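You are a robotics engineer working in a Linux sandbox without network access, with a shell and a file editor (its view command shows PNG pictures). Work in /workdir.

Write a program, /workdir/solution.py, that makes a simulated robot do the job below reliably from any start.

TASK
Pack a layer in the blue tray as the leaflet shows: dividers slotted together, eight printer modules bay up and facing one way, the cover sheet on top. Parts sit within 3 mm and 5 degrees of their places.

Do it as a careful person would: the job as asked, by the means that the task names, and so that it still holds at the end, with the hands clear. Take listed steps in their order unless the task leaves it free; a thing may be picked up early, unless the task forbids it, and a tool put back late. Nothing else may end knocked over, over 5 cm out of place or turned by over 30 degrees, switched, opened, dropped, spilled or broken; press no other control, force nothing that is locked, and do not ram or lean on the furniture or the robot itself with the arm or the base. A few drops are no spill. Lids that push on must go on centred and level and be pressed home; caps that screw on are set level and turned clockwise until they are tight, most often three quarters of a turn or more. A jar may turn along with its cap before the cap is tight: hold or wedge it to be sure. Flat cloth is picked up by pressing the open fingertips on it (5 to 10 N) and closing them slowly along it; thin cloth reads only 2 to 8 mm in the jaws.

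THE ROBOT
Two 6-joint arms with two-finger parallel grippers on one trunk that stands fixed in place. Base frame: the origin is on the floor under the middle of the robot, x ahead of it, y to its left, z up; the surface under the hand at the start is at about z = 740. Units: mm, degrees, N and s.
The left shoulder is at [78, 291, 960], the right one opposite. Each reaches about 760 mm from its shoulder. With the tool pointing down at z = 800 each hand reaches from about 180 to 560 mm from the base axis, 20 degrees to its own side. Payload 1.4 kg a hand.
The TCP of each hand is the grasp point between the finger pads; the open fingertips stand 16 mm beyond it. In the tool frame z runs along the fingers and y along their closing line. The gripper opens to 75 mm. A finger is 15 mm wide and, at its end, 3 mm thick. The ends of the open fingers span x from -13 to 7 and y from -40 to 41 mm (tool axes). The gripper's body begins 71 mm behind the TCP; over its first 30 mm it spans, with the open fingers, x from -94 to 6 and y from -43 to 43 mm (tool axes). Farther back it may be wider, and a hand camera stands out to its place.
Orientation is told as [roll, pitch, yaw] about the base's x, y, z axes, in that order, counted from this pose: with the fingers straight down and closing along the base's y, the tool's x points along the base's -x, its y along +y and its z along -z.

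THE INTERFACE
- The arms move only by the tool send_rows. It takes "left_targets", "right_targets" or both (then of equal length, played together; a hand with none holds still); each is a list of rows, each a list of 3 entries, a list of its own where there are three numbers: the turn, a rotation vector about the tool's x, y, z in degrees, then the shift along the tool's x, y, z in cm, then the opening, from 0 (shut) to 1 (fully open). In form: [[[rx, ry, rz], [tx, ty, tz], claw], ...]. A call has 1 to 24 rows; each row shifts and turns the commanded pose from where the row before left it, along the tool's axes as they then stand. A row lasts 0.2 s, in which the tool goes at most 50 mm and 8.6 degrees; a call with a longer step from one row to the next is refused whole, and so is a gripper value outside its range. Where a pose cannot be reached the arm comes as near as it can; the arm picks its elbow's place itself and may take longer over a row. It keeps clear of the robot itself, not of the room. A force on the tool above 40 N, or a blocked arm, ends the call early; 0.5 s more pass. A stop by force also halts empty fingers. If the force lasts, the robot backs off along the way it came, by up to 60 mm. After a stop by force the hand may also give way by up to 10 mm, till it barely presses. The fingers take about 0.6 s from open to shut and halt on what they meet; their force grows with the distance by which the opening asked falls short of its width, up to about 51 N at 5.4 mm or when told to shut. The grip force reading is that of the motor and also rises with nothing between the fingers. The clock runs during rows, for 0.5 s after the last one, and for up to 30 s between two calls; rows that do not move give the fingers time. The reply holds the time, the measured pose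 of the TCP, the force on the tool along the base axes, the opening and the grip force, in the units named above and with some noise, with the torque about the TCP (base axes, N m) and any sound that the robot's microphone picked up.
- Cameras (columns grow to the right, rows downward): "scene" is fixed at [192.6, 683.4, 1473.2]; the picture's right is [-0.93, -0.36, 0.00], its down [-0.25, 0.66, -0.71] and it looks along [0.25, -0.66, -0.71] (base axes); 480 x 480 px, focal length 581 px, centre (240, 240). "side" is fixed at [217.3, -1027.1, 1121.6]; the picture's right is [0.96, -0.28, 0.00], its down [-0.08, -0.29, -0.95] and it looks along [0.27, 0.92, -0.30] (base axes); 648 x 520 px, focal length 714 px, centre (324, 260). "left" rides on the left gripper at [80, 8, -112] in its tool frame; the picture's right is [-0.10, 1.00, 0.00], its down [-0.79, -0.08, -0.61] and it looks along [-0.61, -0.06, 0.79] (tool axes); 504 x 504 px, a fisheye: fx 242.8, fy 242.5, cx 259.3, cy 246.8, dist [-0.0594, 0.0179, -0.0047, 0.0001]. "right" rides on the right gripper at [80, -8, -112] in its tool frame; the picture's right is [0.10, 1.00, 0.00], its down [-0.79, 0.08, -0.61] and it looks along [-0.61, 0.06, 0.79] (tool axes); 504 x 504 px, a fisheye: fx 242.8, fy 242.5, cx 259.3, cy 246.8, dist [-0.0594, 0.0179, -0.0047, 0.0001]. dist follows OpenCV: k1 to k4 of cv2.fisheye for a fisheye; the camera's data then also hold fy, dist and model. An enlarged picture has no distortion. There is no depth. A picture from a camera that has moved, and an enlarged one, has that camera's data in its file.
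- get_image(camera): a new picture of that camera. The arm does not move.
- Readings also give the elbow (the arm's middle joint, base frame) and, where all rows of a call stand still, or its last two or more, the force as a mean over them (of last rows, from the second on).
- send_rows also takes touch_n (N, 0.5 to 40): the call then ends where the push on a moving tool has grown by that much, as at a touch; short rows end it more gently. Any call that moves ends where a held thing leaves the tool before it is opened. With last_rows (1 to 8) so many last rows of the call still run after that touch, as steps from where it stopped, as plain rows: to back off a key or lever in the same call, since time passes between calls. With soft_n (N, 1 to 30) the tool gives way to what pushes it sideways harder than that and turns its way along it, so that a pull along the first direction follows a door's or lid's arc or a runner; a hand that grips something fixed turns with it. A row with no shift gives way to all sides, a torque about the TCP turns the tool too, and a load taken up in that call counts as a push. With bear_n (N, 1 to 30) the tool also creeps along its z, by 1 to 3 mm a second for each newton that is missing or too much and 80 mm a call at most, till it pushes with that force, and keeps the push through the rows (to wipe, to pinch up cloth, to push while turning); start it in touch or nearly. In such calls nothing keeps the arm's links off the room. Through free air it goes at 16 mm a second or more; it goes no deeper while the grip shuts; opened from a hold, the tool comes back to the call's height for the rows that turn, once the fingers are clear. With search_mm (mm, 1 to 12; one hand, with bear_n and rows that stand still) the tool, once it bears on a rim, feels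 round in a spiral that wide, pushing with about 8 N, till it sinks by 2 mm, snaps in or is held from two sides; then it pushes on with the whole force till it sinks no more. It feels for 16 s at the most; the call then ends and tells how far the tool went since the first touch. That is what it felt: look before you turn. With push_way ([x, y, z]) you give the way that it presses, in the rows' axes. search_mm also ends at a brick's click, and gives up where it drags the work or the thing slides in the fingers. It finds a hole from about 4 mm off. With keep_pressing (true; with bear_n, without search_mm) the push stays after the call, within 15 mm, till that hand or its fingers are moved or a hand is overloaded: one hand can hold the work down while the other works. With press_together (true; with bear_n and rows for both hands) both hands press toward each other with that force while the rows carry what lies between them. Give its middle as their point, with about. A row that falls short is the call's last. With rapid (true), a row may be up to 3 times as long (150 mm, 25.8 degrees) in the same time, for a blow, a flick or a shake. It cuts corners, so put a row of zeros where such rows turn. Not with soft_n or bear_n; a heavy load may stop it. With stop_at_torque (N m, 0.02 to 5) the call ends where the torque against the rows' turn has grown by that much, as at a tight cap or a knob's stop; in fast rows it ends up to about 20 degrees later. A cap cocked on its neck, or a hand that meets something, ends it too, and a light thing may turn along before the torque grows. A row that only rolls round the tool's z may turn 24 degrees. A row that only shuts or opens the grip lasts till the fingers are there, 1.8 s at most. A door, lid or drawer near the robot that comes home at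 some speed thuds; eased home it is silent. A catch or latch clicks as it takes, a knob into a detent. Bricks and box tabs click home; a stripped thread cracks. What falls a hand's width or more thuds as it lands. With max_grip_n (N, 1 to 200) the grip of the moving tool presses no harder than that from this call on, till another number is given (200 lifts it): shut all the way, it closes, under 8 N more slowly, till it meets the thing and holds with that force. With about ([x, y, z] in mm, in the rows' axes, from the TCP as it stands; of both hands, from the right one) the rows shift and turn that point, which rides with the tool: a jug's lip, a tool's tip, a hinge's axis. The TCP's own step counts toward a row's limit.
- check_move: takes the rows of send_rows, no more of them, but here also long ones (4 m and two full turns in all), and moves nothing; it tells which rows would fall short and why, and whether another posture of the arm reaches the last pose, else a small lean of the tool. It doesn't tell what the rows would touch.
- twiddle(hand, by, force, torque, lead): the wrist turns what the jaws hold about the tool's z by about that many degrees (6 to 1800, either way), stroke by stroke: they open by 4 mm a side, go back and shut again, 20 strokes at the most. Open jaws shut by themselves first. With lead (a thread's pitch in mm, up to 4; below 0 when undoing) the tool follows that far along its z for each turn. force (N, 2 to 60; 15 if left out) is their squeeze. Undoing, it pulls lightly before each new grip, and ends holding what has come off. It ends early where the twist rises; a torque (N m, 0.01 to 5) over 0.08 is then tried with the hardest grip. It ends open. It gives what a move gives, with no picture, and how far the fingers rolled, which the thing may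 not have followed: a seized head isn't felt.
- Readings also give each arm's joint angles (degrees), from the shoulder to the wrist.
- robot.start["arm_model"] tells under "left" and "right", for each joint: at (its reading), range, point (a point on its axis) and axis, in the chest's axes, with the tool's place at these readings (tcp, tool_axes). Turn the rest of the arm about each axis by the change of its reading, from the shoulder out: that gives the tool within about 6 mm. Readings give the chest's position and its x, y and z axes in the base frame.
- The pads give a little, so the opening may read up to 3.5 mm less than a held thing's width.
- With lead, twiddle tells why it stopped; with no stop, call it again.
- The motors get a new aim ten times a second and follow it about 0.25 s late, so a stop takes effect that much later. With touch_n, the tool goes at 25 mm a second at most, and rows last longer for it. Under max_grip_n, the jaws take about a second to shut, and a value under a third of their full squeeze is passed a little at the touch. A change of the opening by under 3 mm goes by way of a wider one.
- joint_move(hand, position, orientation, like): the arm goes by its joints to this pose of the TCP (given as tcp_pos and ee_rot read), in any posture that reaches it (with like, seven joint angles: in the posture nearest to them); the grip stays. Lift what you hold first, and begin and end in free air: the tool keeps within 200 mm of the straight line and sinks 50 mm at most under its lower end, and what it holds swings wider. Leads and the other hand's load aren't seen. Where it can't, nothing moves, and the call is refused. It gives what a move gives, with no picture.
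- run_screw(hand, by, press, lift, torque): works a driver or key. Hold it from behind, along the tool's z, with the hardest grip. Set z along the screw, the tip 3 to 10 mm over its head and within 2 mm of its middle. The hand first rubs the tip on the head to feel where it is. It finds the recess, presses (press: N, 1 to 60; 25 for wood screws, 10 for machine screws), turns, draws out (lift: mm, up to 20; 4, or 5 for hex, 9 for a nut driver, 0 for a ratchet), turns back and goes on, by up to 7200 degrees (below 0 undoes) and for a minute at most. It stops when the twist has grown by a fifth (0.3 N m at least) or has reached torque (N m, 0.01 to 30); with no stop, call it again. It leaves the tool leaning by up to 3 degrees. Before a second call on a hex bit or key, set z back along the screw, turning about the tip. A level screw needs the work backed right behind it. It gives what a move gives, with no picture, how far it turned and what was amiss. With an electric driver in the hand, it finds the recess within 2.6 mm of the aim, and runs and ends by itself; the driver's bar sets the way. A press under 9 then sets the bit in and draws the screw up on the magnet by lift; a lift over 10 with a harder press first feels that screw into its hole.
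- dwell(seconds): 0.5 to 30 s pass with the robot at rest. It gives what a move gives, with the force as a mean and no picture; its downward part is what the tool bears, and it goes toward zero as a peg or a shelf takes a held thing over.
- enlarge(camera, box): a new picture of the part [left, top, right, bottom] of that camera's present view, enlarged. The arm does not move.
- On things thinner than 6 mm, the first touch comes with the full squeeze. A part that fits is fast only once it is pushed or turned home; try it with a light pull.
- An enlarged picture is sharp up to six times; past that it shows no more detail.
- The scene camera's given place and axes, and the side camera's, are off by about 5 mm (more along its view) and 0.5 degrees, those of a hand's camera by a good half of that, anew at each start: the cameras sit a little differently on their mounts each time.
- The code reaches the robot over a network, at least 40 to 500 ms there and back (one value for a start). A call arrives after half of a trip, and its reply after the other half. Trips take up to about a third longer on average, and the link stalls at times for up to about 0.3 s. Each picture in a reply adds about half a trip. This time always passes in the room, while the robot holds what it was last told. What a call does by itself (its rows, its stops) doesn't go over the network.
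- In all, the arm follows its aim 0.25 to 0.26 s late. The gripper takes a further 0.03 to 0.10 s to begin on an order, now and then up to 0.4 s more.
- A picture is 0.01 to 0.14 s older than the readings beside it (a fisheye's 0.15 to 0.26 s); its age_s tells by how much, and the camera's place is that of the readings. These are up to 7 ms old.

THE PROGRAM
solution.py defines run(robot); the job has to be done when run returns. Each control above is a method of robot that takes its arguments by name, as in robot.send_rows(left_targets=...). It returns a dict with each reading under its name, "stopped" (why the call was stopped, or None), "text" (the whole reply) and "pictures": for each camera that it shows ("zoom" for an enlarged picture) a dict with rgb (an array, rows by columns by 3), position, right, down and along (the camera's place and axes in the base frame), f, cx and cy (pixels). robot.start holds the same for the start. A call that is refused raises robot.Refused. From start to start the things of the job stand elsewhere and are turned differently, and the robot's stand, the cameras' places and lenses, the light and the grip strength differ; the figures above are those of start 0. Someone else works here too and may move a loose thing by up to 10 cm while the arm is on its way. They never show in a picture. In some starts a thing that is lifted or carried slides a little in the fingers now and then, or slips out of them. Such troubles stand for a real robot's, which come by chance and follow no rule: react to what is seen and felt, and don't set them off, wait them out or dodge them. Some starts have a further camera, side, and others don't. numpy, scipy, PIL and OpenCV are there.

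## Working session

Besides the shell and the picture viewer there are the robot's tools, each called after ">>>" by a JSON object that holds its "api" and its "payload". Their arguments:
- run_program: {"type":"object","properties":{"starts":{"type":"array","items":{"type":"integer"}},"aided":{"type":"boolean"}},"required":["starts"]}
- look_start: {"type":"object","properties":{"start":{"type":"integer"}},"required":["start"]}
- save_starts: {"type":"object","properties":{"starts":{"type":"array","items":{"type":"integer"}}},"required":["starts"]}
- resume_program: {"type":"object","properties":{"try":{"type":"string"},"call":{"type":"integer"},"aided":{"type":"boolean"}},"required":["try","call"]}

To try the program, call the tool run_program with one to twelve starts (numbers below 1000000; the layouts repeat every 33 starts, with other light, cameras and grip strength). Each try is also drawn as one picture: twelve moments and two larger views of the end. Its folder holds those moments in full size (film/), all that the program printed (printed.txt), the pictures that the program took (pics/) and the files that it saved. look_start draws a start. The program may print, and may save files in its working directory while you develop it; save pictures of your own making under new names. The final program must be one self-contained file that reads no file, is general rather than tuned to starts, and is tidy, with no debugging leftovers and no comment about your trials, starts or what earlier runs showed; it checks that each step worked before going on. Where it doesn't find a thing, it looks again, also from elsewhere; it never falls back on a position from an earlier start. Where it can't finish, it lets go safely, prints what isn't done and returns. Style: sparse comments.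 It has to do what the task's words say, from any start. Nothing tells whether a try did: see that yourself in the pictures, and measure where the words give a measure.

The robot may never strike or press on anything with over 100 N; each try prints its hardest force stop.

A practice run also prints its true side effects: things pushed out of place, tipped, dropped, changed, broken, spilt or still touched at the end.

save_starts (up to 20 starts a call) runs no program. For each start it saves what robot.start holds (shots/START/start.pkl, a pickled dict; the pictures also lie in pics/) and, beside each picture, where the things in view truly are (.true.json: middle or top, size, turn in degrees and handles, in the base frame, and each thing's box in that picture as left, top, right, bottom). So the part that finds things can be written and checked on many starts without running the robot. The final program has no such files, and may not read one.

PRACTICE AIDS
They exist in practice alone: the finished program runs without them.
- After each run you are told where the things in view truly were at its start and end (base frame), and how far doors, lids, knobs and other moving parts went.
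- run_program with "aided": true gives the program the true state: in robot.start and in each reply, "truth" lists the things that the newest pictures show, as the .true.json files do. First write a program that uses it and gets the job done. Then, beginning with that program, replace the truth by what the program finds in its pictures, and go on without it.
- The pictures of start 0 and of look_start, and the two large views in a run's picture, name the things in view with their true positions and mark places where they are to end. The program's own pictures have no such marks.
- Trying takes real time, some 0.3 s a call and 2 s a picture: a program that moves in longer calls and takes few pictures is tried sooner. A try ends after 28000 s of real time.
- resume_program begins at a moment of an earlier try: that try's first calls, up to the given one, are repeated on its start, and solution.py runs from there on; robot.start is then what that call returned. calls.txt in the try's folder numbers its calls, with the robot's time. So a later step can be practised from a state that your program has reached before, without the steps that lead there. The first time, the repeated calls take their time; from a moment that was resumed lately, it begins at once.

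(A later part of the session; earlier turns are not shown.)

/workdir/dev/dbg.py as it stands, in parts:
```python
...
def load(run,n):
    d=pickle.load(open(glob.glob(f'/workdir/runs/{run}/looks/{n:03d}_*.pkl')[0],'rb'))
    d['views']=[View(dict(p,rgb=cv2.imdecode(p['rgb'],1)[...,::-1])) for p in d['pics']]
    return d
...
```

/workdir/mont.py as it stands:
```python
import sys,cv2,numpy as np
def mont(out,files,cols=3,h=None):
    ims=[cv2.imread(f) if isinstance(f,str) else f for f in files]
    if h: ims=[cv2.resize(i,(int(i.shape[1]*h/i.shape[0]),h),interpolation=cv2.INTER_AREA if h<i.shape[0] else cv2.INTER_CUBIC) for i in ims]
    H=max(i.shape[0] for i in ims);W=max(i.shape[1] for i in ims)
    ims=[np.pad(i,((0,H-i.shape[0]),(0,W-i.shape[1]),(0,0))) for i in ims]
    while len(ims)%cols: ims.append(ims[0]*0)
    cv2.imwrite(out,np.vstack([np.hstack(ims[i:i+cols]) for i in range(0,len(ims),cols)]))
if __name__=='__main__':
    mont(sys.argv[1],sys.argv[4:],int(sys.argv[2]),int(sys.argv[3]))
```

```bash
cd /workdir; cat dev/arm.py; cat dev/log.py
```

```text
from shapes import *  # dev

MOUNTS = {"right": frame([80.1, -7.85, -111.0], turn([-30.58, -27.72, 81.08])),
          "left": frame([80.07, 7.82, -110.46], turn([-28.46, -31.36, 91.75]))}
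OPENING = 75.0
FRICTION = np.array([0.33, 0.88, 0.5, 0.6, 0.62, 0.55])
# Arm model: joint offsets, sag per N m, backlash, and a twist of the tool.
MODEL_MEAN = np.r_[np.zeros(6), 0, 0.05, 0.05, 0.35, 0, 0, 0.12, 0, 0, 0.04, 0.12, 0.05, np.zeros(6)]
MODEL_SIGMA = np.r_[1, 1.5, 1.5, 1.5, 1.5, 1.5, 1e-3, 0.04, 0.04, 0.3, 0.4, 1e-3, 0.04, 1e-3, 1e-3, 0.04, 0.05, 0.03,
                    0.7, 0.7, 0.7, 0.3, 0.3, 0.3]


class Trouble(Exception):
    """A step did not work."""


def gravity_torque(side, q):
    shoulder, elbow, joint4, wrist, T = chain(side, q)
    masses = np.array([1.47, 0.98, 0.47, 0.4, 0.65])
    centres = np.array([(shoulder + elbow) / 2, (elbow + joint4) / 2, wrist, wrist, apply(T, [-38, 0, -90])])
    axes = jacobian(side, q)[3:].T
    torque = np.zeros(6)
    for j, point in enumerate((shoulder, elbow, joint4, wrist)):
        lever = masses[j:] @ (centres[j:] - point)
        torque[j + 1] = 9.81e-3 * (lever[0] * axes[j + 1, 1] - lever[1] * axes[j + 1, 0])
    return torque


def adjoint(T):
    """Turns a twist (mm, degrees) in the frame T into one in T's parent."""
    R = T[:3, :3]
    return np.block([[R, np.radians(np.cross(T[:3, 3], R.T)).T], [np.zeros((3, 3)), R]])


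def between(A, B, s):
    return frame(A[:3, 3] + s * (B[:3, 3] - A[:3, 3]), A[:3, :3] @ turn(s * rotvec(A[:3, :3].T @ B[:3, :3])))


class Arm:
    """One arm, driven in joint space with its friction and its calibration allowed for."""

    def __init__(self, robot, side):
        self.robot, self.side = robot, side
        self.model, self.mount, self.drift = MODEL_MEAN.copy(), MOUNTS[side].copy(), np.eye(4)
        self.play, self.bias = np.zeros(6), np.zeros(6)
        self.q = read_joints(side, robot.start)
        self.aim, self.claw, self.synced = self.q.copy(), 1.0, False
        self.held = None
        self.take(robot.start)

    def take(self, reply):
        q = read_joints(self.side, reply)
        self.play = np.clip(self.play + (q - self.q) / 0.15, -1, 1)
        self.q, self.width = q, float(reply[self.side + "_width"])
        self.reply = reply  # dev

    def slack(self, q, play):
        """The true joint angles less the read ones are this matrix times the model."""
        torque = gravity_torque(self.side, q)
        flank = np.clip(play - torque / 0.08, -1, 1)
        return np.hstack([np.eye(6), np.diag(torque), -np.diag(flank), np.zeros((6, 6))])

    def tool(self, q, play):
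        return fk(self.side, q + self.slack(q, play) @ self.model) @ twist(self.model[18:])

    @property
    def pose(self):
        return self.drift @ self.tool(self.q, self.play)

    def joints(self, T, play=None):
        """The joint readings at which the tool is at T; None where it is out of reach."""
        true = ik(self.side, inv(self.drift) @ T @ inv(twist(self.model[18:])))
        if true is None:
            return None
        if play is None:
            play = np.clip(self.play + (true - self.q - self.slack(self.q, self.play) @ self.model) / 0.3, -1, 1)
        q = true - self.slack(true, play) @ self.model
        return q if margin(q) > 0 else None

    def sync(self):
        """Makes the commanded pose known, by commanding the present one."""
        T = fk(self.side, self.q)
        angles = Rotation.from_matrix(T[:3, :3] @ DOWN).as_euler("xyz", degrees=True)
        self.aim = self.q.copy()
        self.take(self.robot.joint_move(hand=self.side, position=T[:3, 3].tolist(), orientation=angles.tolist()))
        self.synced = True

    def send(self, aims, claw=None):
        """Plays joint aims as rows; raises Trouble if the arm is stopped."""
        self.claw = self.claw if claw is None else float(np.clip(claw, 0, 1))
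        rows, last = [], self.aim
        for q in aims:
            for parts in range(1, 40):
                frames = [fk(self.side, last + (q - last) * i / parts) for i in range(parts + 1)]
                steps = [untwist(inv(a) @ b) for a, b in zip(frames, frames[1:])]
                if all(np.linalg.norm(s[:3]) < 49 and np.linalg.norm(s[3:]) < 8.5 for s in steps):
                    break
            rows += [[s[3:].tolist(), (s[:3] / 10).tolist(), self.claw] for s in steps]
            last = q
        self.aim = last.copy()
        for i in range(0, len(rows), 24):
            reply = self.robot.send_rows(**{self.side + "_targets": rows[i:i + 24]})
            self.take(reply)
            if reply["stopped"]:
                self.aim, self.synced = self.q + self.bias, False
                raise Trouble(f"the {self.side} arm was stopped: {reply['stopped']}")

    def follow(self, path, rest=True, free=True):
        """Leads each joint along the path by its friction; at rest the aims sit amid the dead bands."""
        aims, last, way = [], self.q, np.zeros(6)
        for q in path:
            step = q - last
            way = np.where(np.abs(step) > 0.04, np.sign(step), way)
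            if not aims and np.abs(step).max() < 3:
                aims.append(last + self.bias + 0.8 * FRICTION * way)
            aims.append(q + self.bias + FRICTION * way)
            last = q
        before = path[-2] if len(path) > 1 else self.q
        self.send(aims + ([aims[-1], last + self.bias] if rest else []))
        self.play = np.clip(np.where(np.abs(last - before) > 0.3, way, self.play), -1, 1)
        note(f"   follow {self.side} n={len(aims)} err", self.q - last, "way", way, "bias", self.bias)  # dev
        if free and rest:
            self.bias += 0.3 * np.clip(last - self.q, -0.6, 0.6) * np.abs(way)

    def line(self, *goals, step=12.0, rest=True, free=True):
        """Moves the tool along straight lines."""
        path, last = [], self.pose
        for T in goals:
            d = untwist(inv(last) @ T)
            n = math.ceil(max(np.linalg.norm(d[:3]) / step, np.linalg.norm(d[3:]) / min(7, step / 2), 1e-6))
            path += [self.joints(between(last, T, (i + 1) / n)) for i in range(n)]
            last = T
        if any(q is None for q in path):
            raise Trouble(f"a place is out of the {self.side} arm's reach")
        self.follow(path, rest, free)

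    def swing(self, q, rest=True):
        """Moves evenly in joint space."""
        n = math.ceil(max(np.abs(q - self.q).max() / 7, 1e-6))
        while n < 60:
            path = [self.q + (q - self.q) * i / n for i in range(n + 1)]
            steps = [untwist(inv(fk(self.side, a)) @ fk(self.side, b)) for a, b in zip(path, path[1:])]
            if all(np.linalg.norm(s[:3]) < 40 and np.linalg.norm(s[3:]) < 7.5 for s in steps):
                break
            n += 1
        self.follow(path[1:], rest)

    def jaws(self, width):
        self.send([self.aim], width / OPENING)

    def picture(self, points=None, pad=6.0):
        """The hand camera's whole view, or its enlarged part that holds the points (base frame)."""
        if points is None:
            self.lens = View(self.robot.get_image(camera=self.side)["pictures"][self.side])
            return self.lens
        uv = self.lens.project(apply(inv(self.pose @ self.mount), points))
        low, high = np.clip(uv.min(0) - pad, 0, 503), np.clip(uv.max(0) + pad, 0, 503)
        half = np.clip((high - low).max() / 2, 42, 170)
        middle = np.clip((low + high) / 2, half, 504 - half)
        frame_box = np.r_[middle - half, middle + half].round().astype(int).tolist()
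        return View(self.robot.enlarge(camera=self.side, box=frame_box)["pictures"]["zoom"], self.lens.mat)

    def fingers(self):
        return [Body(FINGERS[s], frame([0, s * self.width / 2, 0]), rides=True) for s in (-1, 1)] + [Body(PALM, np.eye(4), rides=True)]


def calibrate(sightings, arms, tray):
    """Fits the arm models and the tray's place to sightings (arm, joints, play, tray in the tool frame, spread)."""
    slots = {arm.side: slice(6 + 24 * i, 30 + 24 * i) for i, arm in enumerate(arms)}
    weight = 1 / np.r_[100, 100, 1e-3, 1e-3, 1e-3, 30, np.tile(MODEL_SIGMA, len(arms))] ** 2
    for step in range(8):
        H = np.diag(weight)
        g = weight * np.concatenate([np.zeros(6)] + [MODEL_MEAN - arm.model for arm in arms])
        misses = []
        for arm, q, play, seen, spread in sightings:
            T, slack = arm.tool(q, play), arm.slack(q, play)
            to_tray = adjoint(inv(seen))
            J = np.zeros((6, len(weight)))
            J[:, :6] = np.eye(6)
            moves = np.kron(np.eye(2), T[:3, :3].T) @ jacobian(arm.side, q + slack @ arm.model) @ slack
            J[:, slots[arm.side]] = -to_tray @ (moves + np.eye(6, 24, 18))
            e = untwist(inv(tray.pose) @ T @ seen)
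            W = np.linalg.inv(spread + to_tray @ np.diag([0.4] * 3 + [0.03] * 3) @ to_tray.T)
            misses.append(math.sqrt(e @ W @ e / 6))
            W /= 1 + (misses[-1] / 2) ** 2 * (step > 1)
            H += J.T @ W @ J
            g += J.T @ W @ e
        delta = np.linalg.solve(H, g)
        tray.pose = tray.pose @ twist(delta[:6])
        for arm in arms:
            arm.model += delta[slots[arm.side]]
    return np.array(misses)
import pickle, os, time as _time
import numpy as np, cv2
np.set_printoptions(precision=2, suppress=True, linewidth=200)
_DEV = dict(n=0, robot=None, calls=0, clock=0, t0=_time.time(), truth=None)
def note(*a):
    with open('log.txt', 'a') as f:
        print('[%d %.0f]' % (_DEV['calls'], _DEV['clock']), *[round(x, 2) if isinstance(x, float) else x for x in a], file=f)
class Spy:
    def __init__(s, r): s._r = r; s.start = r.start; s.Refused = r.Refused; _DEV['truth'] = r.start.get('truth')
    def __getattr__(s, k):
        f = getattr(s._r, k)
        def call(**a):
            _DEV['calls'] += 1
            r = f(**a); _DEV['clock'] = r.get('clock', _DEV['clock'])
            if r.get('truth'): _DEV['truth'] = r['truth']
            if 'sound' in r.get('text', '').lower() or 'thud' in r.get('text', '') : note('SOUND', [l for l in r['text'].splitlines() if 'sound' in l.lower() or 'thud' in l])
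            return r
        return call
def keep(tag, views, **state):
    os.makedirs('looks', exist_ok=True); _DEV['n'] += 1
    pics = [dict(v.pic, rgb=cv2.imencode('.jpg', np.asarray(v.pic['rgb'])[..., ::-1], [1, 98, cv2.IMWRITE_JPEG_SAMPLING_FACTOR, cv2.IMWRITE_JPEG_SAMPLING_FACTOR_444])[1]) for v in views]
    pickle.dump(dict(tag=tag, pics=pics, truth=_DEV['truth'], call=_DEV['calls'], **state), open('looks/%03d_%s.pkl' % (_DEV['n'], tag), 'wb'))
    return _DEV['n']
def truths(name): return [t for t in _DEV['truth'] or [] if name in t['name']]
```

```bash
cd /workdir; cat dev/find.py; cat dev/eyes.py; cat dev/x1.py
```

```text
from arm import *  # dev


def overhead(view, hand, mount, riders, centre, reach, z, cell):
    """Colour classes on a level grid at height z, and the base position of the grid's first cell."""
    steps = np.arange(-reach, reach + 1e-6, cell)
    X = np.stack(np.broadcast_arrays(centre[0] + steps[None], centre[1] + steps[:, None], z), -1)
    uv = view.project(apply(inv(hand @ mount), X))
    hidden = np.zeros(view.rgb.shape[:2], np.uint8)
    for body in riders:
        for part in body.shape.parts:
            spots = np.concatenate([(part[:, None] * s + part[None] * (1 - s)).reshape(-1, 3) for s in (0.25, 0.5)])
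            spots = np.clip(view.project(apply(inv(mount) @ body.pose, spots)), -3000, 3000)
            cv2.fillConvexPoly(hidden, cv2.convexHull(spots.astype(np.int32)), 1)
    valid = view.inside(uv) & (view.sample(uv, cv2.dilate(hidden, np.ones((7, 7), np.uint8))) == 0)
    rgb = view.sample(uv, view.rgb) * (MAT / view.mat) + 1
    r, g, b = cv2.GaussianBlur(rgb, (0, 0), 0.6).transpose(2, 0, 1)
    blue = ramp(b / g, 1.18, 1.26) * ramp(b / r, 1.35, 1.5) * ramp(b, 40, 70)
    tan = ramp(r / b, 1.1, 1.35) * ramp(r, 45, 75) * ramp(b / g, 0.35, 0.5)
    mat = ramp(g / r, 1.25, 1.5) * ramp(g, 30, 55) * (1 - blue)
    dark = (1 - mat) * (1 - blue) * (1 - tan) * ramp(-g, -150, -95)
    size = 2 * round(6 / cell) + 1
    ridge = cv2.morphologyEx(rgb.min(2).astype(np.float32), cv2.MORPH_TOPHAT, np.ones((size, size), np.uint8))
    white = ramp(ridge, 15, 80) * (1 - tan)
    maps = dict(blue=blue, tan=tan, mat=mat, dark=dark, white=white)
    return {k: (m * valid).astype(np.float32) for k, m in maps.items()}, X[0, 0]


def band(x, y, near, far):
    return [(-x, x, y + near, y + far), (-x, x, -y - far, -y - near), (x + near, x + far, -y, y), (-x - far, -x - near, -y, y)]


# How things look from above: height of the origin under the top, grid cell, step and period of yaw,
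# and (colour, weight, rectangles) terms.
PATTERNS = {
    TRAY: (22, 3.0, 3, 180, [("blue", 1, [(-165, 165, -71, 71)]), ("mat", -1, [(-165, 165, -71, 71)]),
                             ("blue", -0.7, band(165, 71, 3, 30)), ("mat", 0.3, band(165, 71, 3, 30))]),
    COVER: (1.5, 3.0, 3, 180, [("tan", 1.2, [(-170, 170, -76, 76)]), ("tan", -0.8, band(170, 76, 3, 22)),
                               ("tan", -0.4, [(-33, -15, -9, 9), (15, 33, -9, 9)])]),
    LONG: (11, 2.0, 1.5, 180, [("tan", 1.2, [(-162, 162, -2.5, 2.5)]), ("tan", -1, band(162, 3, 3, 22))]),
    SHORT: (11, 2.0, 3, 180, [("tan", 1.2, [(-68, 68, -2.5, 2.5)]), ("tan", -0.7, band(68, 3, 3, 22)),
                              ("tan", -0.6, [(-90, -74, -3, 3), (74, 90, -3, 3)])]),
    MODULE: (13, 1.5, 7.5, 360, [("white", 0.8, [(-27, 27, 19, 23.5)]), ("white", -0.5, [(-27, 27, -24, 8)]),
                                 ("dark", 0.6, [(-31, 31, -28, 10)]), ("dark", -0.3, band(35, 29, 2, 12))]),
}


def locate(view, hand, mount, riders, shape, top, centre, reach, count=1, apart=40.0):
    """The likeliest level poses of a shape near a place, as (merit, pose), for a given height of its top."""
    drop, cell, step, period, terms = PATTERNS[shape]
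    half = math.ceil(max(math.hypot(max(-r[0], r[1]), max(-r[2], r[3])) for _, _, rects in terms for r in rects) / cell)
    maps, corner = overhead(view, hand, mount, riders, centre, cell * (half + round(reach / cell)), top, cell)
    gy, gx = np.mgrid[-half:half + 1, -half:half + 1] * cell
    best = angle = None
    for yaw in np.arange(0, period, step):
        c, s = math.cos(math.radians(yaw)), math.sin(math.radians(yaw))
        x, y = c * gx + s * gy, c * gy - s * gx
        kernels = {}
        for colour, weight, rects in terms:
            mask = sum((x >= r[0]) & (x <= r[1]) & (y >= r[2]) & (y <= r[3]) for r in rects)
            kernels[colour] = kernels.get(colour, 0) + weight * mask / mask.sum()
        merit = sum(cv2.matchTemplate(maps[k], v.astype(np.float32), cv2.TM_CCORR) for k, v in kernels.items())
        if best is None:
            best, angle = merit, np.zeros_like(merit)
        angle[merit > best] = yaw
        best = np.maximum(best, merit)
    found = []
    for _ in range(count):
        j, i = np.unravel_index(best.argmax(), best.shape)
        found.append((float(best[j, i]), frame(corner + [(i + half) * cell, (j + half) * cell, -drop], rz(angle[j, i]))))
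        cv2.circle(best, (int(i), int(j)), round(apart / cell), -1.0, -1)
    return found
from find import *  # dev

FIXED = np.zeros(6)
HAND_SIGMA = (1.0, 1.0, 2.0, 0.4, 0.4, 0.2)
WIDE, NEAR, FINE = (20, 14, 9, 5, 3, 1.8, 1.2), (8, 5, 3, 1.8, 1.2), (3, 1.8, 1.2, 1.2)


def pointing(p, yaw=0.0, tilt=0.0, lean=0.0):
    """A tool frame: turned by yaw, tilted about the closing line (away from the camera), leant across it."""
    return frame(p, rz(yaw) @ ry(-tilt) @ rx(lean) @ DOWN)


def lifted(T, dz):
    return frame([0, 0, dz]) @ T


def level(T, z):
    return frame([T[0, 3], T[1, 3], z], rz(yaw_of(T)))


class Scene:
    """The arms, and what is known of the things on the table."""

    def __init__(self, robot):
        self.robot = robot
        self.left, self.right = self.arms = Arm(robot, "left"), Arm(robot, "right")
        self.things = []
        self.tray = None

    def study(self, arm, views, free, radii=NEAR, hand_sigma=HAND_SIGMA, tag=""):
        """Fits the given bodies (with their sigmas) to the views, and lets the hand's pose follow."""
        hand = Body(None, arm.pose, hand_sigma)
        bodies = [b for b in self.things if b not in free and (not b.rides or b is arm.held)] + list(free) + arm.fingers()
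        for b in bodies:
            b.sigma = np.array(free[b], float) if b in free else None
        before = [b.pose.copy() for b in bodies]  # dev
        fit(views, arm.mount, hand, bodies, radii)
        n = keep(tag, views, mount=arm.mount, hand0=arm.pose, hand=hand.pose, hand_sigma=hand_sigma, radii=radii, side=arm.side, q=arm.q, play=arm.play, bodies=[(NAMES[id(b.shape)], p, b.pose, b.sigma, b.rides) for b, p in zip(bodies, before)])  # dev
        note(f"look {n} {tag} {arm.side} hand", untwist(inv(arm.pose) @ hand.pose), *[f"\n      {NAMES[id(b.shape)]} {b.score:.2f}/{b.seen} moved {untwist(inv(p) @ b.pose)} sd {b.spread}" for b, p in zip(bodies, before) if b in free])  # dev
        arm.drift = hand.pose @ inv(arm.tool(arm.q, arm.play))

    def search(self, arm, view, shape, top, centre, reach, count=1):
        riders = arm.fingers() + ([arm.held] if arm.held else [])
        return locate(view, arm.pose, arm.mount, riders, shape, top, centre, reach, count)

    def park(self, arm):
        arm.drift = np.eye(4)
        sign = 1 if arm is self.left else -1
        arm.swing(arm.joints(pointing([270, 430 * sign, 970], 20 * sign)), rest=False)

    def sight_fingers(self, arm):
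        """Finds where the camera sits relative to the fingers."""
        arm.picture()
        tips = apply(arm.pose, box((-6, 6), (-44, 44), (-15, 16)))
        view, fingers = arm.picture(tips), arm.fingers()
        for f in fingers[:2]:
            f.rides, f.sigma = False, FIXED
        hand = Body(None, np.eye(4), (3, 3, 3, 0.3, 0.3, 0.3))
        fit([view], MOUNTS[arm.side], hand, fingers, (6, 4, 2.5, 1.5, 0.8, 0.6))
        arm.mount = hand.pose @ MOUNTS[arm.side]
        note("fingers", arm.side, untwist(hand.pose), hand.spread, [round(f.score, 2) for f in fingers[:2]])  # dev
        keep("fingers", [view], side=arm.side, width=arm.width, mount=arm.mount, hand=np.eye(4), bodies=[(NAMES[id(b.shape)], b.pose, b.pose, b.sigma, True) for b in fingers])  # dev
        return min(f.score for f in fingers[:2]) > 0.5

    def viewpoints(self, arm, count):
        """Widely different postures from which the arm sees the tray."""
        rng, options = np.random.default_rng(1), []
        x, y = self.tray.pose[:2, 3]
        corners = apply(self.tray.pose, box((-165, 0, 165), (-71, 71), (22,)))
        for _ in range(2500):
            place = [rng.uniform(250, x), y + rng.uniform(-200, 420), rng.uniform(850, 950)]
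            T = pointing(place, rng.uniform(-130, 130), rng.uniform(-5, 35), rng.uniform(-25, 25))
            q = ik(arm.side, T)
            if margin(q) > 10 and abs(q[0]) < 62:
                X = apply(inv(T @ arm.mount), corners)
                uv = arm.lens.project(X)
                clear = arm.lens.inside(uv, 25) & (uv[:, 1] < 240) & (np.linalg.norm(X, axis=1) < 560)
                if clear.sum() >= 5:
                    options.append(q)
        chosen, scale = [arm.q], np.array([1.5, 1, 1, 1, 1, 0.35])
        while options and len(chosen) <= count:
            gaps = [min(np.linalg.norm((q - c) * scale) for c in chosen) for q in options]
            chosen.append(options.pop(int(np.argmax(gaps))))
        tour = chosen[:1]
        chosen = chosen[1:]
        while chosen:
            tour.append(chosen.pop(int(np.argmin([np.abs(q - tour[-1]).max() for q in chosen]))))
        return tour[1:]

    def sight_tray(self, arm, centre, reach):
        """The tray's pose as the arm sees it from where it stands, with its spread; None if unseen."""
        view = arm.picture()
        merit, T = self.search(arm, view, TRAY, TABLE + 22, centre, reach)[0]
        tray = Body(TRAY, T @ frame(R=rz(180 * (T[0, 1] < 0))))
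        things, self.things = self.things, []
        self.study(arm, [view], {tray: (20, 20, 15, 4, 4, 5)}, WIDE, FIXED, "tray")
        self.things = things
        note("   merit", merit)  # dev
        return tray if merit > 0.5 and tray.score > 0.6 and tray.seen > 100 else None

    def calibrate_arms(self):
        sightings = []
        for arm in (self.right, self.left):
            self.park(self.left if arm is self.right else self.right)
            if arm is self.right:
                arm.swing(arm.joints(pointing([370, -190, 960], 0, 25)))
            else:
                arm.swing(arm.joints(pointing([380, 120, 960], -40, 20)))
            self.sight_fingers(arm)
            if self.tray is None:
                self.tray = self.sight_tray(arm, (500, -180), 270)
                self.tray.pose = level(self.tray.pose, TABLE)
                self.things.append(self.tray)
            for q in self.viewpoints(arm, 7):
                arm.swing(q)
                tray = self.sight_tray(arm, self.tray.pose[:2, 3], 100)
                if tray:
                    sightings.append((arm, arm.q, arm.play, inv(arm.pose) @ tray.pose, tray.cov))
                    misses = calibrate(sightings, self.arms, self.tray)
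            note("calibrated", arm.side, misses, "\n", arm.model, self.tray.pose[:3, 3], yaw_of(self.tray.pose))  # dev
        pickle.dump([(s[0].side,) + s[1:] for s in sightings], open("sightings.pkl", "wb"))  # dev
from eyes import *  # dev
def run(robot):
    robot=Spy(robot);S=Scene(robot);truth=robot.start['truth']
    for a in S.arms: a.sync()
    S.calibrate_arms()
    t=[t for t in truth if 'layer tray' in t['name']][0]
    print('tray',S.tray.pose[:2,3]-t['centre'][:2],(yaw_of(S.tray.pose)-t['yaw']+90)%180-90)
    a=S.left
    ms=[t for t in truth if 'printer module' in t['name'] and t['centre'][1]>-200]
    a.swing(a.joints(pointing([370,180,960],-10,25)))
    v=a.picture()
    for m,T in S.search(a,v,MODULE,772,(480,130),350,9):
        t=min(ms,key=lambda t:np.hypot(*(T[:2,3]-t['centre'][:2])))
        note('found',m,T[:2,3]-t['centre'][:2],wrap(yaw_of(T)-t['yaw']),t['tilt'])
    for t in ms: S.things.append(Body(MODULE,frame(t['centre'],rz(t['yaw'])@rx(-t['tilt']))))
    ok=[(t,b) for t,b in zip(ms,S.things[1:]) if t['tilt']==0 and 300<np.hypot(t['centre'][0]-60,t['centre'][1]-300)<470]
    t,b=max(ok,key=lambda tb:min(np.hypot(*np.subtract(o['centre'],tb[0]['centre'])[:2]) for o in ms if o is not tb[0]))
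    note('module',t)
    T0=b.pose.copy()
    tests=[('ends',0,-2,4,90,75),('ears',0,-19,10.5,90,75),('sides',0,-2,4,0,75),('sidesdeep',0,-2,-5,0,75),('sidesend',20,-2,4,0,75),('bay',0,-10,-8,0,0),('plate+',31,-8,2,90,26),('plate-',-31,-8,2,90,26),('lip',0,-28,2,0,26),('head',0,16,4,0,40)]
    for name,x,y,z,yaw,op in tests:
      try:
        opts=[pointing([x,y,z+16],yaw+f) for f in(0,180)]
        G=max(opts,key=lambda G:margin(a.joints(b.pose@G)))
        a.jaws(op)
        a.swing(a.joints(lifted(b.pose@G,70)))
        if name=='ends':
            for w in (75,50,25,0,75):
                a.jaws(w);a.send([a.aim]*2);v=a.picture(apply(a.pose,box((-6,6),(-44,44),(-25,16))));keep('fw',[v],width=a.width,side=a.side,mount=a.mount)
        for h in (45,22):
            a.line(lifted(b.pose@G,h))
            S.study(a,[a.picture(apply(b.pose,MODULE.vertices),15)],{b:(6,6,2,2,2,5)},NEAR,tag=name)
            if name=='ends': note('vs truth',untwist(inv(T0)@b.pose),'drift',untwist(inv(a.tool(a.q,a.play))@a.pose))
        a.line(b.pose@G,step=6,free=False)
        e=untwist(inv(b.pose@G)@a.pose);f0=a.reply['left_force']
        if name!='bay':
            a.jaws(0);a.send([a.aim]*2)
        w=a.width;P=a.pose
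        S.study(a,[a.picture(apply(b.pose,MODULE.vertices),15)],{b:(3,3,3,5,5,5)},NEAR,tag=name+'_in')
        print(name,'err',e,'width',w,'force',f0,a.reply['left_grasp_force'])
        if name!='bay':
            b.pose=inv(a.pose)@b.pose;b.rides=True;a.held=b;B0=b.pose.copy()
            a.line(lifted(P,30),step=8)
            S.study(a,[a.picture(apply(a.pose@b.pose,MODULE.vertices),15)],{b:(3,3,3,8,8,5)},NEAR,FIXED,tag=name+'_up')
            print('    lifted',a.width,round(b.score,2),untwist(inv(B0)@b.pose),'vs plan',untwist(G@b.pose))
            a.line(P,step=6,free=False);a.jaws(op);b.pose=a.pose@B0;b.rides=False;a.held=None
        a.line(lifted(a.pose,70))
      except Trouble as e:
        print(name,e);a.jaws(op);a.line(lifted(a.pose,60));a.sync()
```

View /workdir/start0/pics/000_scene.png

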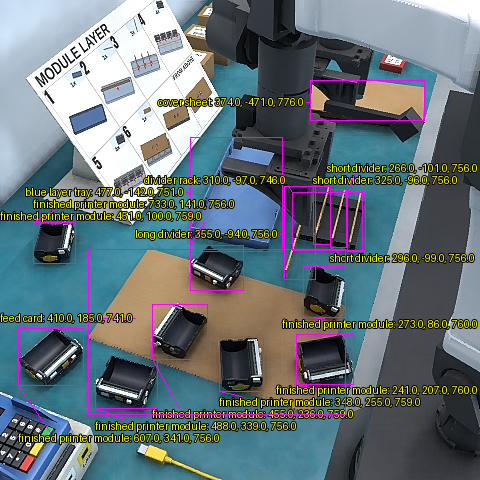

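View /workdir/layouts.png

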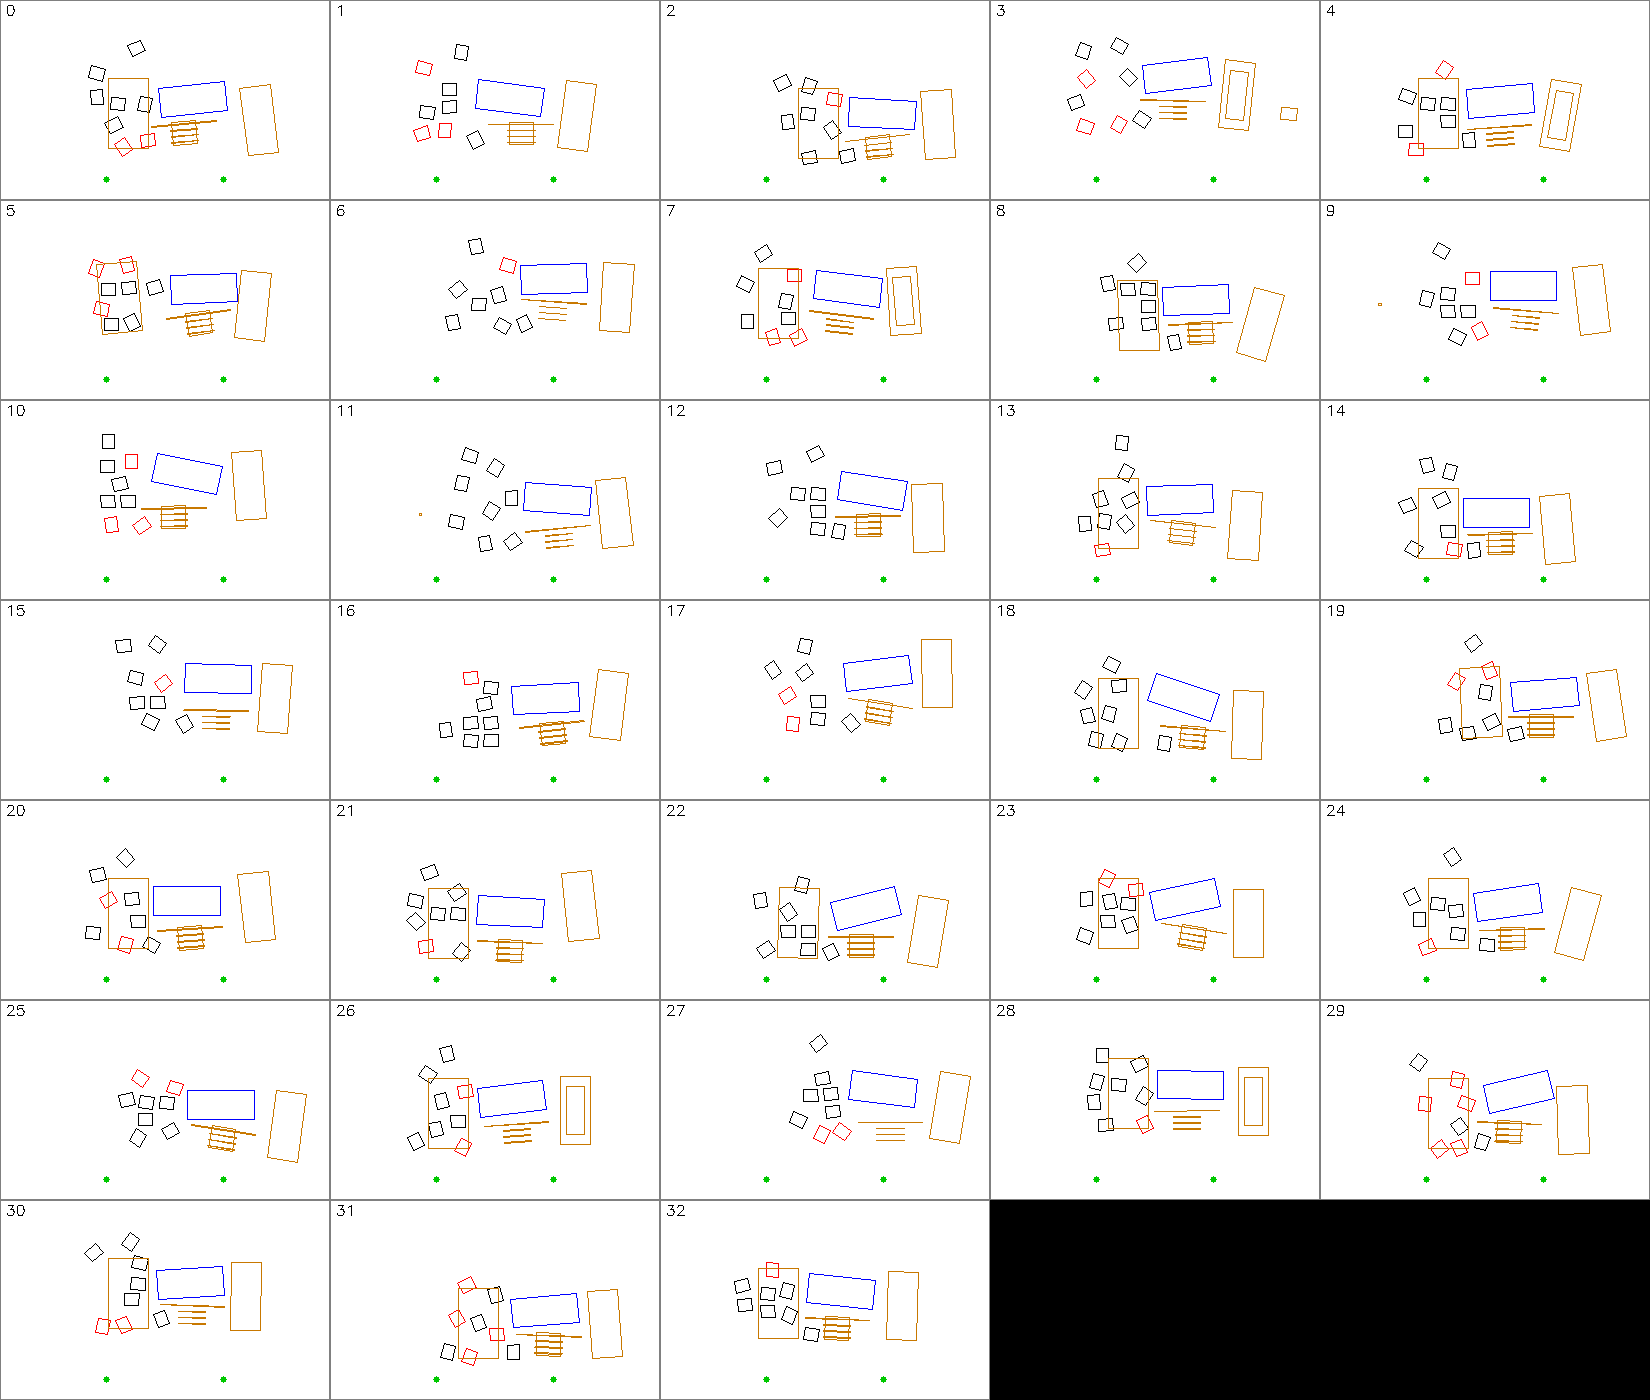

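```bash
cd /workdir; ls runs runs/010*; cat dev/dbg.py dev/layouts.py dev/fstat.py; cat truth.txt | head -50; python - <<'E'
import sys; sys.path.insert(0,'dev')
from layouts import *
import pickle,json,glob
t=json.load(open(glob.glob('shots/0/pics/*scene*.true.json')[0]))
print(json.dumps(t)[:3500])
E
```

```text
runs:
003_start0
004_start0
005_start0
006_start0
006_start1
006_start2
006_start5
007_start0
008_start0
008_start1
008_start5
009_start0
009_start1
009_start5
010_start0
010_start5

runs/010_start0:
calls.txt
film
film.png
log.txt
looks
pics
printed.txt
sightings.pkl
solution.py

runs/010_start5:
calls.txt
film
film.png
log.txt
looks
pics
printed.txt
sightings.pkl
solution.py
import sys;sys.path.insert(0,'/workdir/dev');sys.path.insert(0,'/workdir')
import pickle,time,glob,json
from vis import *
from mont import mont
np.set_printoptions(precision=2,suppress=True,linewidth=170)
def draw(view,mount,hand,bodies,scale=2,crop=None,gamma=0.8):
    im=cv2.resize((255*(view.rgb[...,::-1]/255)**gamma).astype(np.uint8),None,fx=scale,fy=scale,interpolation=cv2.INTER_CUBIC)
    placed=[(b.shape,inv(mount if b.rides else hand.pose@mount)@b.pose) for b in bodies]
    for b,(s,T) in zip(bodies,placed):
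        p,uv,n,k,reach=outline(view,s,T,placed,2000)
        if not len(p): continue
        sh,ok,w=match_edges(view,uv,n,k,np.maximum(1.2*view.f[0]/reach,2))
        good=ok&(np.abs(sh)<np.maximum(1,.55*view.f[0]/reach))
        for u,g in zip(uv,good):
            cv2.circle(im,tuple(((u+.5)*scale*16-8).round().astype(int)),16,(0,255,0) if g else (0,0,255),-1,cv2.LINE_AA,4)
    if crop is not None:
        c=[int(max(0,x)*scale) for x in crop];im=im[c[1]:c[3],c[0]:c[2]]
    return im
import shapes as _sh
SH=dict(TRAY=_sh.TRAY,MODULE=_sh.MODULE,COVER=_sh.COVER,LONG=_sh.LONG,SHORT=_sh.SHORT,RACK=_sh.RACK,FM=_sh.FINGERS[-1],FP=_sh.FINGERS[1],PALM=_sh.PALM)
def load(run,n):
    d=pickle.load(open(glob.glob(f'/workdir/runs/{run}/looks/{n:03d}_*.pkl')[0],'rb'))
    d['views']=[View(dict(p,rgb=cv2.imdecode(p['rgb'],1)[...,::-1])) for p in d['pics']]
    return d
def bodies_of(d,k=2): return [Body(SH[b[0]],b[k],b[3],b[4]) for b in d['bodies']]
def show(run,ns,cols=3,h=504,out='m.png',scale=2,crop=None,bare=False):
    ims=[]
    for n in ns:
        d=load(run,n)
        for v in d['views']:
            im=draw(v,d['mount'],Body(None,d['hand']),[] if bare else bodies_of(d),scale,crop)
            cv2.putText(im,'%d %s'%(n,d['tag']),(8,34),0,1.1,(0,255,255),2);ims.append(im)
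    mont(out,ims,cols,h)
if __name__=='__main__':
    a=[x for x in sys.argv[2:] if x.isdigit()];o=dict(x.split('=') for x in sys.argv[2:] if '=' in x)
    show(sys.argv[1],[int(x) for x in a],**{k:eval(v) for k,v in o.items()})
import json,glob
def layout(s):
    T={}
    for f in glob.glob(f'/workdir/shots/{s}/pics/*.true.json'):
        d=json.load(open(f))
        for t in (d if isinstance(d,list) else d.get('things',d)):
            T[(t['name'],tuple(t.get('centre',[0])))]=t
    return lambda n:[t for k,t in T.items() if n in k[0]]
import re,sys,numpy as np
np.set_printoptions(precision=2,suppress=True,linewidth=170)
for run in sys.argv[1:]:
  for side in('right','left'):
    R=[]
    for l in open(f'runs/{run}/log.txt'):
        m=re.search(side+r' n=(\d+) err \[(.*)\] way \[(.*)\] bias \[(.*)\]',l)
        if m: R.append([int(m[1])]+[float(x) for k in(2,3,4) for x in m[k].split()])
    R=np.array(R)
    if len(R)<5: continue
    R=R[np.abs(R[:,1:7]).max(1)<1.5]
    for name,sel in(('short',R[:,0]<=3),('mid',(R[:,0]>3)&(R[:,0]<9)),('long',R[:,0]>=9)):
        if sel.sum()<4: continue
        E,W=R[sel,1:7],R[sel,7:13];n=np.abs(W).sum(0)+1e-9
        print(run,side,name,sel.sum(),'lead',(E*W).sum(0)/n,'mean',(E*np.abs(W)).sum(0)/n,'rms',np.sqrt((E**2*np.abs(W)).sum(0)/n),'idle',np.sqrt((E**2*(W==0)).sum(0)/((W==0).sum(0)+1e-9)))
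===== 0 ['scene', 'right', 'left', 'side'] [295.1, 161.2, 1021.3] [305.2, -136.5, 978.2] [0.0, 0.1, 960.0] [ 192.6  683.4 1473.2]
   lue layer tray [477.0, -142.0, 751.0] [331.0, 143.0, 22.0] 96.0 0 sclerisi
   cover sheet [374.0, -471.0, 776.0] [340.0, 152.0, 3.0] 7.0 0 sclerisi
   divider rack [310.0, -97.0, 746.0] [120.0, 112.0, 13.0] -85.0 0 sclerisi
   feed card [410.0, 185.0, 741.0] [200.0, 350.0, 3.0] -90.0 0 sclerisi
   printer module [241.0, 207.0, 760.0] [71.0, 60.0, 32.0] 35.0 23 sclerisi
   printer module [273.0, 86.0, 760.0] [71.0, 60.0, 32.0] 97.0 22 sclerisi
   printer module [348.0, 255.0, 759.0] [71.0, 60.0, 32.0] 116.0 0 sclerisi
   printer module [451.0, 100.0, 759.0] [71.0, 60.0, 32.0] -11.0 0 sclerisi
   printer module [455.0, 236.0, 759.0] [71.0, 60.0, 32.0] -94.0 0 sclerisi
   printer module [488.0, 339.0, 756.0] [71.0, 60.0, 32.0] 4.0 0 sclerisi
   printer module [607.0, 341.0, 756.0] [71.0, 60.0, 32.0] 75.0 0 sclerisi
   printer module [733.0, 141.0, 756.0] [71.0, 60.0, 32.0] 114.0 0 sclerisi
   long divider [355.0, -94.0, 756.0] [324.0, 3.0, 22.0] -85.0 0 sclerisi
   short divider [266.0, -101.0, 756.0] [136.0, 3.0, 22.0] -85.0 0 sclerisi
   short divider [296.0, -99.0, 756.0] [136.0, 3.0, 22.0] -85.0 0 sclerisi
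   short divider [325.0, -96.0, 756.0] [136.0, 3.0, 22.0] -85.0 0 sclerisi
===== 1 ['scene', 'right', 'left', 'side'] [299.7, 556.8, 955.7] [322.0, -84.2, 955.5] [0.1, -0.0, 960.0] [ 582.8  806.1 1573. ]
   lue layer tray [484.0, -74.0, 751.0] [331.0, 143.0, 22.0] -97.0 0 sclerisi
   cover sheet [394.0, -411.0, 776.0] [340.0, 152.0, 3.0] -8.0 0 sclerisi
   divider rack [308.0, -132.0, 746.0] [120.0, 112.0, 13.0] -90.0 0 sclerisi
   printer module [275.0, 97.0, 756.0] [71.0, 60.0, 32.0] 30.0 0 sclerisi
   printer module [306.0, 364.0, 758.0] [71.0, 60.0, 32.0] 107.0 7 sclerisi
   printer module [322.0, 250.0, 758.0] [71.0, 60.0, 32.0] -2.0 7 sclerisi
   printer module [413.0, 338.0, 759.0] [71.0, 60.0, 32.0] -96.0 0 sclerisi
   printer module [441.0, 228.0, 759.0] [71.0, 60.0, 32.0] -88.0 0 sclerisi
   printer module [529.0, 229.0, 759.0] [71.0, 60.0, 32.0] -90.0 0 sclerisi
   printer module [633.0, 356.0, 760.0] [71.0, 60.0, 32.0] -103.0 20 sclerisi
   printer module [712.0, 169.0, 756.0] [71.0, 60.0, 32.0] 173.0 0 sclerisi
   long divider [353.0, -131.0, 756.0] [324.0, 3.0, 22.0] -90.0 0 sclerisi
   power lead [304.0, 600.0, 743.0] {'corners': [[242.0, 618.0, 742.0], [244.0, 582.0, 742.0], [383.0, 574.0, 746.0], [383.0, 626.0, 746.0]], 'top_z': 746.0} None None sclerisi
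   short divider [263.0, -132.0, 756.0] [136.0, 3.0, 22.0] -90.0 0 sclerisi
   short divider [293.0, -132.0, 756.0] [136.0, 3.0, 22.0] -90.0 0 sclerisi
   short divider [323.0, -132.0, 756.0] [136.0, 3.0, 22.0] -90.0 0 sclerisi
===== 2 ['scene', 'right', 'left', 'side'] [275.2, -5.5, 956.2] [276.7, -322.4, 1031.7] [-0.0, -0.0, 960.1] [-102.6 -863.5 1547.4]
   lue layer tray [406.0, -286.0, 751.0] [331.0, 143.0, 22.0] -93.0 0 sclerisi
   cover sheet [354.0, -567.0, 776.0] [340.0, 152.0, 3.0] 4.0 0 sclerisi
   divider rack [240.0, -268.0, 746.0] [120.0, 112.0, 13.0] -84.0 0 sclerisi
   feed card [360.0, 35.0, 741.0] [200.0, 350.0, 3.0] -90.0 0 sclerisi
   printer module [186.0, 76.0, 759.0] [71.0, 60.0, 32.0] -80.0 0 sclerisi
   printer module [195.0, -114.0, 756.0] [71.0, 60.0, 32.0] -81.0 0 sclerisi
   printer module [325.0, -36.0, 759.0] [71.0, 60.0, 32.0] 37.0 0 sclerisi
   printer module [366.0, 187.0, 756.0] [71.0, 60.0, 32.0] 5.0 0 sclerisi
   printer module [405.0, 86.0, 759.0] [71.0, 60.0, 32.0] -94.0 0 sclerisi
   printer module [479.0, -48.0, 759.0] [71.0, 60.0, 32.0] 82.0 7 sclerisi
   printer module [544.0, 78.0, 758.0] [71.0, 60.0, 32.0] 162.0 3 sclerisi
   printer module [560.0, 214.0, 756.0] [71.0, 60.0, 32.0] 113.0 0 sclerisi
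   long divider [285.0, -263.0, 756.0] [324.0, 3.0, 22.0] -84.0 0 sclerisi
   short divider [196.0, -273.0, 756.0] [136.0, 3.0, 22.0] -84.0 0 sclerisi
   short divider [226.0, -269.0, 756.0] [136.0, 3.0, 22.0] -84.0 0 sclerisi
{"time_s": 0.0, "things": [{"name": "blue layer tray", "centre": [477.0, -142.0, 751.0], "size": [331.0, 143.0, 22.0], "yaw": 96.0, "tilt": 0, "foot_top_z": [740.0, 762.0], "box": [190, 137, 282, 251]}, {"name": "long divider", "centre": [355.0, -94.0, 756.0], "size": [324.0, 3.0, 22.0], "yaw": -85.0, "tilt": 0, "foot_top_z": [745.0, 767.0], "box": [284, 186, 315, 279]}, {"name": "short divider", "centre": [325.0, -96.0, 756.0], "size": [136.0, 3.0, 22.0], "yaw": -85.0, "tilt": 0, "foot_top_z": [745.0, 767.0], "box": [313, 186, 330, 244]}, {"name": "short divider", "centre": [296.0, -99.0, 756.0], "size": [136.0, 3.0, 22.0], "yaw": -85.0, "tilt": 0, "foot_top_z": [745.0, 767.0], "box": [330, 189, 346, 247]}, {"name": "short divider", "centre": [266.0, -101.0, 756.0], "size": [136.0, 3.0, 22.0], "yaw": -85.0, "tilt": 0, "foot_top_z": [745.0, 767.0], "box": [347, 192, 362, 251]}, {"name": "finished printer module", "centre": [241.0, 207.0, 760.0], "size": [71.0, 60.0, 32.0], "yaw": 35.0, "tilt": 23, "foot_top_z": [732.0, 788.0], "box": [296, 334, 353, 384]}, {"name": "finished printer module", "centre": [273.0, 86.0, 760.0], "size": [71.0, 60.0, 32.0], "yaw": 97.0, "tilt": 22, "foot_top_z": [732.0, 787.0], "box": [303, 266, 345, 317]}, {"name": "finished printer module", "centre": [348.0, 255.0, 759.0], "size": [71.0, 60.0, 32.0], "yaw": 116.0, "tilt": 0, "foot_top_z": [743.0, 775.0], "box": [219, 337, 263, 391]}, {"name": "finished printer module", "centre": [451.0, 100.0, 759.0], "size": [71.0, 60.0, 32.0], "yaw": -11.0, "tilt": 0, "foot_top_z": [743.0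, 775.0], "box": [190, 245, 243, 290]}, {"name": "finished printer module", "centre": [455.0, 236.0, 759.0], "size": [71.0, 60.0, 32.0], "yaw": -94.0, "tilt": 0, "foot_top_z": [743.0, 775.0], "box": [152, 304, 207, 359]}, {"name": "finished printer module", "centre": [488.0, 339.0, 756.0], "size": [71.0, 60.0, 32.0], "yaw": 4.0, "tilt": 0, "foot_top_z": [740.0, 772.0], "box": [95, 355, 157, 408]}, {"name": "finished printer module", "centre": [607.0, 341.0, 756.0], "size": [71.0, 60.0, 32.0], "yaw": 75.0, "tilt": 0, "foot_top_z": [740.0, 772.0], "box": [18, 328, 83, 385]}, {"name": "finished printer module", "centre": [733.0, 141.0, 756.0], "size": [71.0, 60.0, 32.0], "yaw": 114.0, "tilt": 0, "foot_top_z": [740.0, 772.0], "box": [33, 222, 75, 263]}, {"name": "cover sheet", "centre": [374.0, -471.0, 776.0], "size": [340.0, 152.0, 3.0], "yaw": 7.0, "tilt": 0, "foot_top_z": [775.0, 778.0], "box": [310, 80, 424, 120]}, {"name": "divider rack", "centre": [310.0, -97.0, 746.0], "size": [120.0, 112.0, 13.0], "yaw": -85.0, "tilt": 0, "foot_top_z": [740.0, 753.0], "box": [292, 192, 365, 250]}, {"name": "feed card", "centre": [410.0, 185.0, 741.0], "size": [200.0, 350.0, 3.0], "yaw": -90.0, "tilt": 0, "foot_top_z": [740.0, 743.0], "box": [88, 249, 345, 414]}]}
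```

```bash
cd /workdir; ls runs/010_start0/looks | tr '\n' ' '; ls runs/010_start0/pics | head -3; python dev/dbg.py 010_start0 2 3 5 7 24 26 h=520 cols=3
```

```text
001_fingers.pkl 002_tray.pkl 003_tray.pkl 004_tray.pkl 005_tray.pkl 006_tray.pkl 007_tray.pkl 008_tray.pkl 009_tray.pkl 010_fingers.pkl 011_tray.pkl 012_tray.pkl 013_tray.pkl 014_tray.pkl 015_tray.pkl 016_tray.pkl 017_tray.pkl 018_fw.pkl 019_fw.pkl 020_fw.pkl 021_fw.pkl 022_fw.pkl 023_ends.pkl 024_ends.pkl 025_ends_in.pkl 026_ends_up.pkl 027_ears.pkl 028_ears.pkl 029_ears_in.pkl 030_ears_up.pkl 031_sides.pkl 032_sides.pkl 033_sides_in.pkl 034_sides_up.pkl 000_left.json
000_left.png
000_right.json
```

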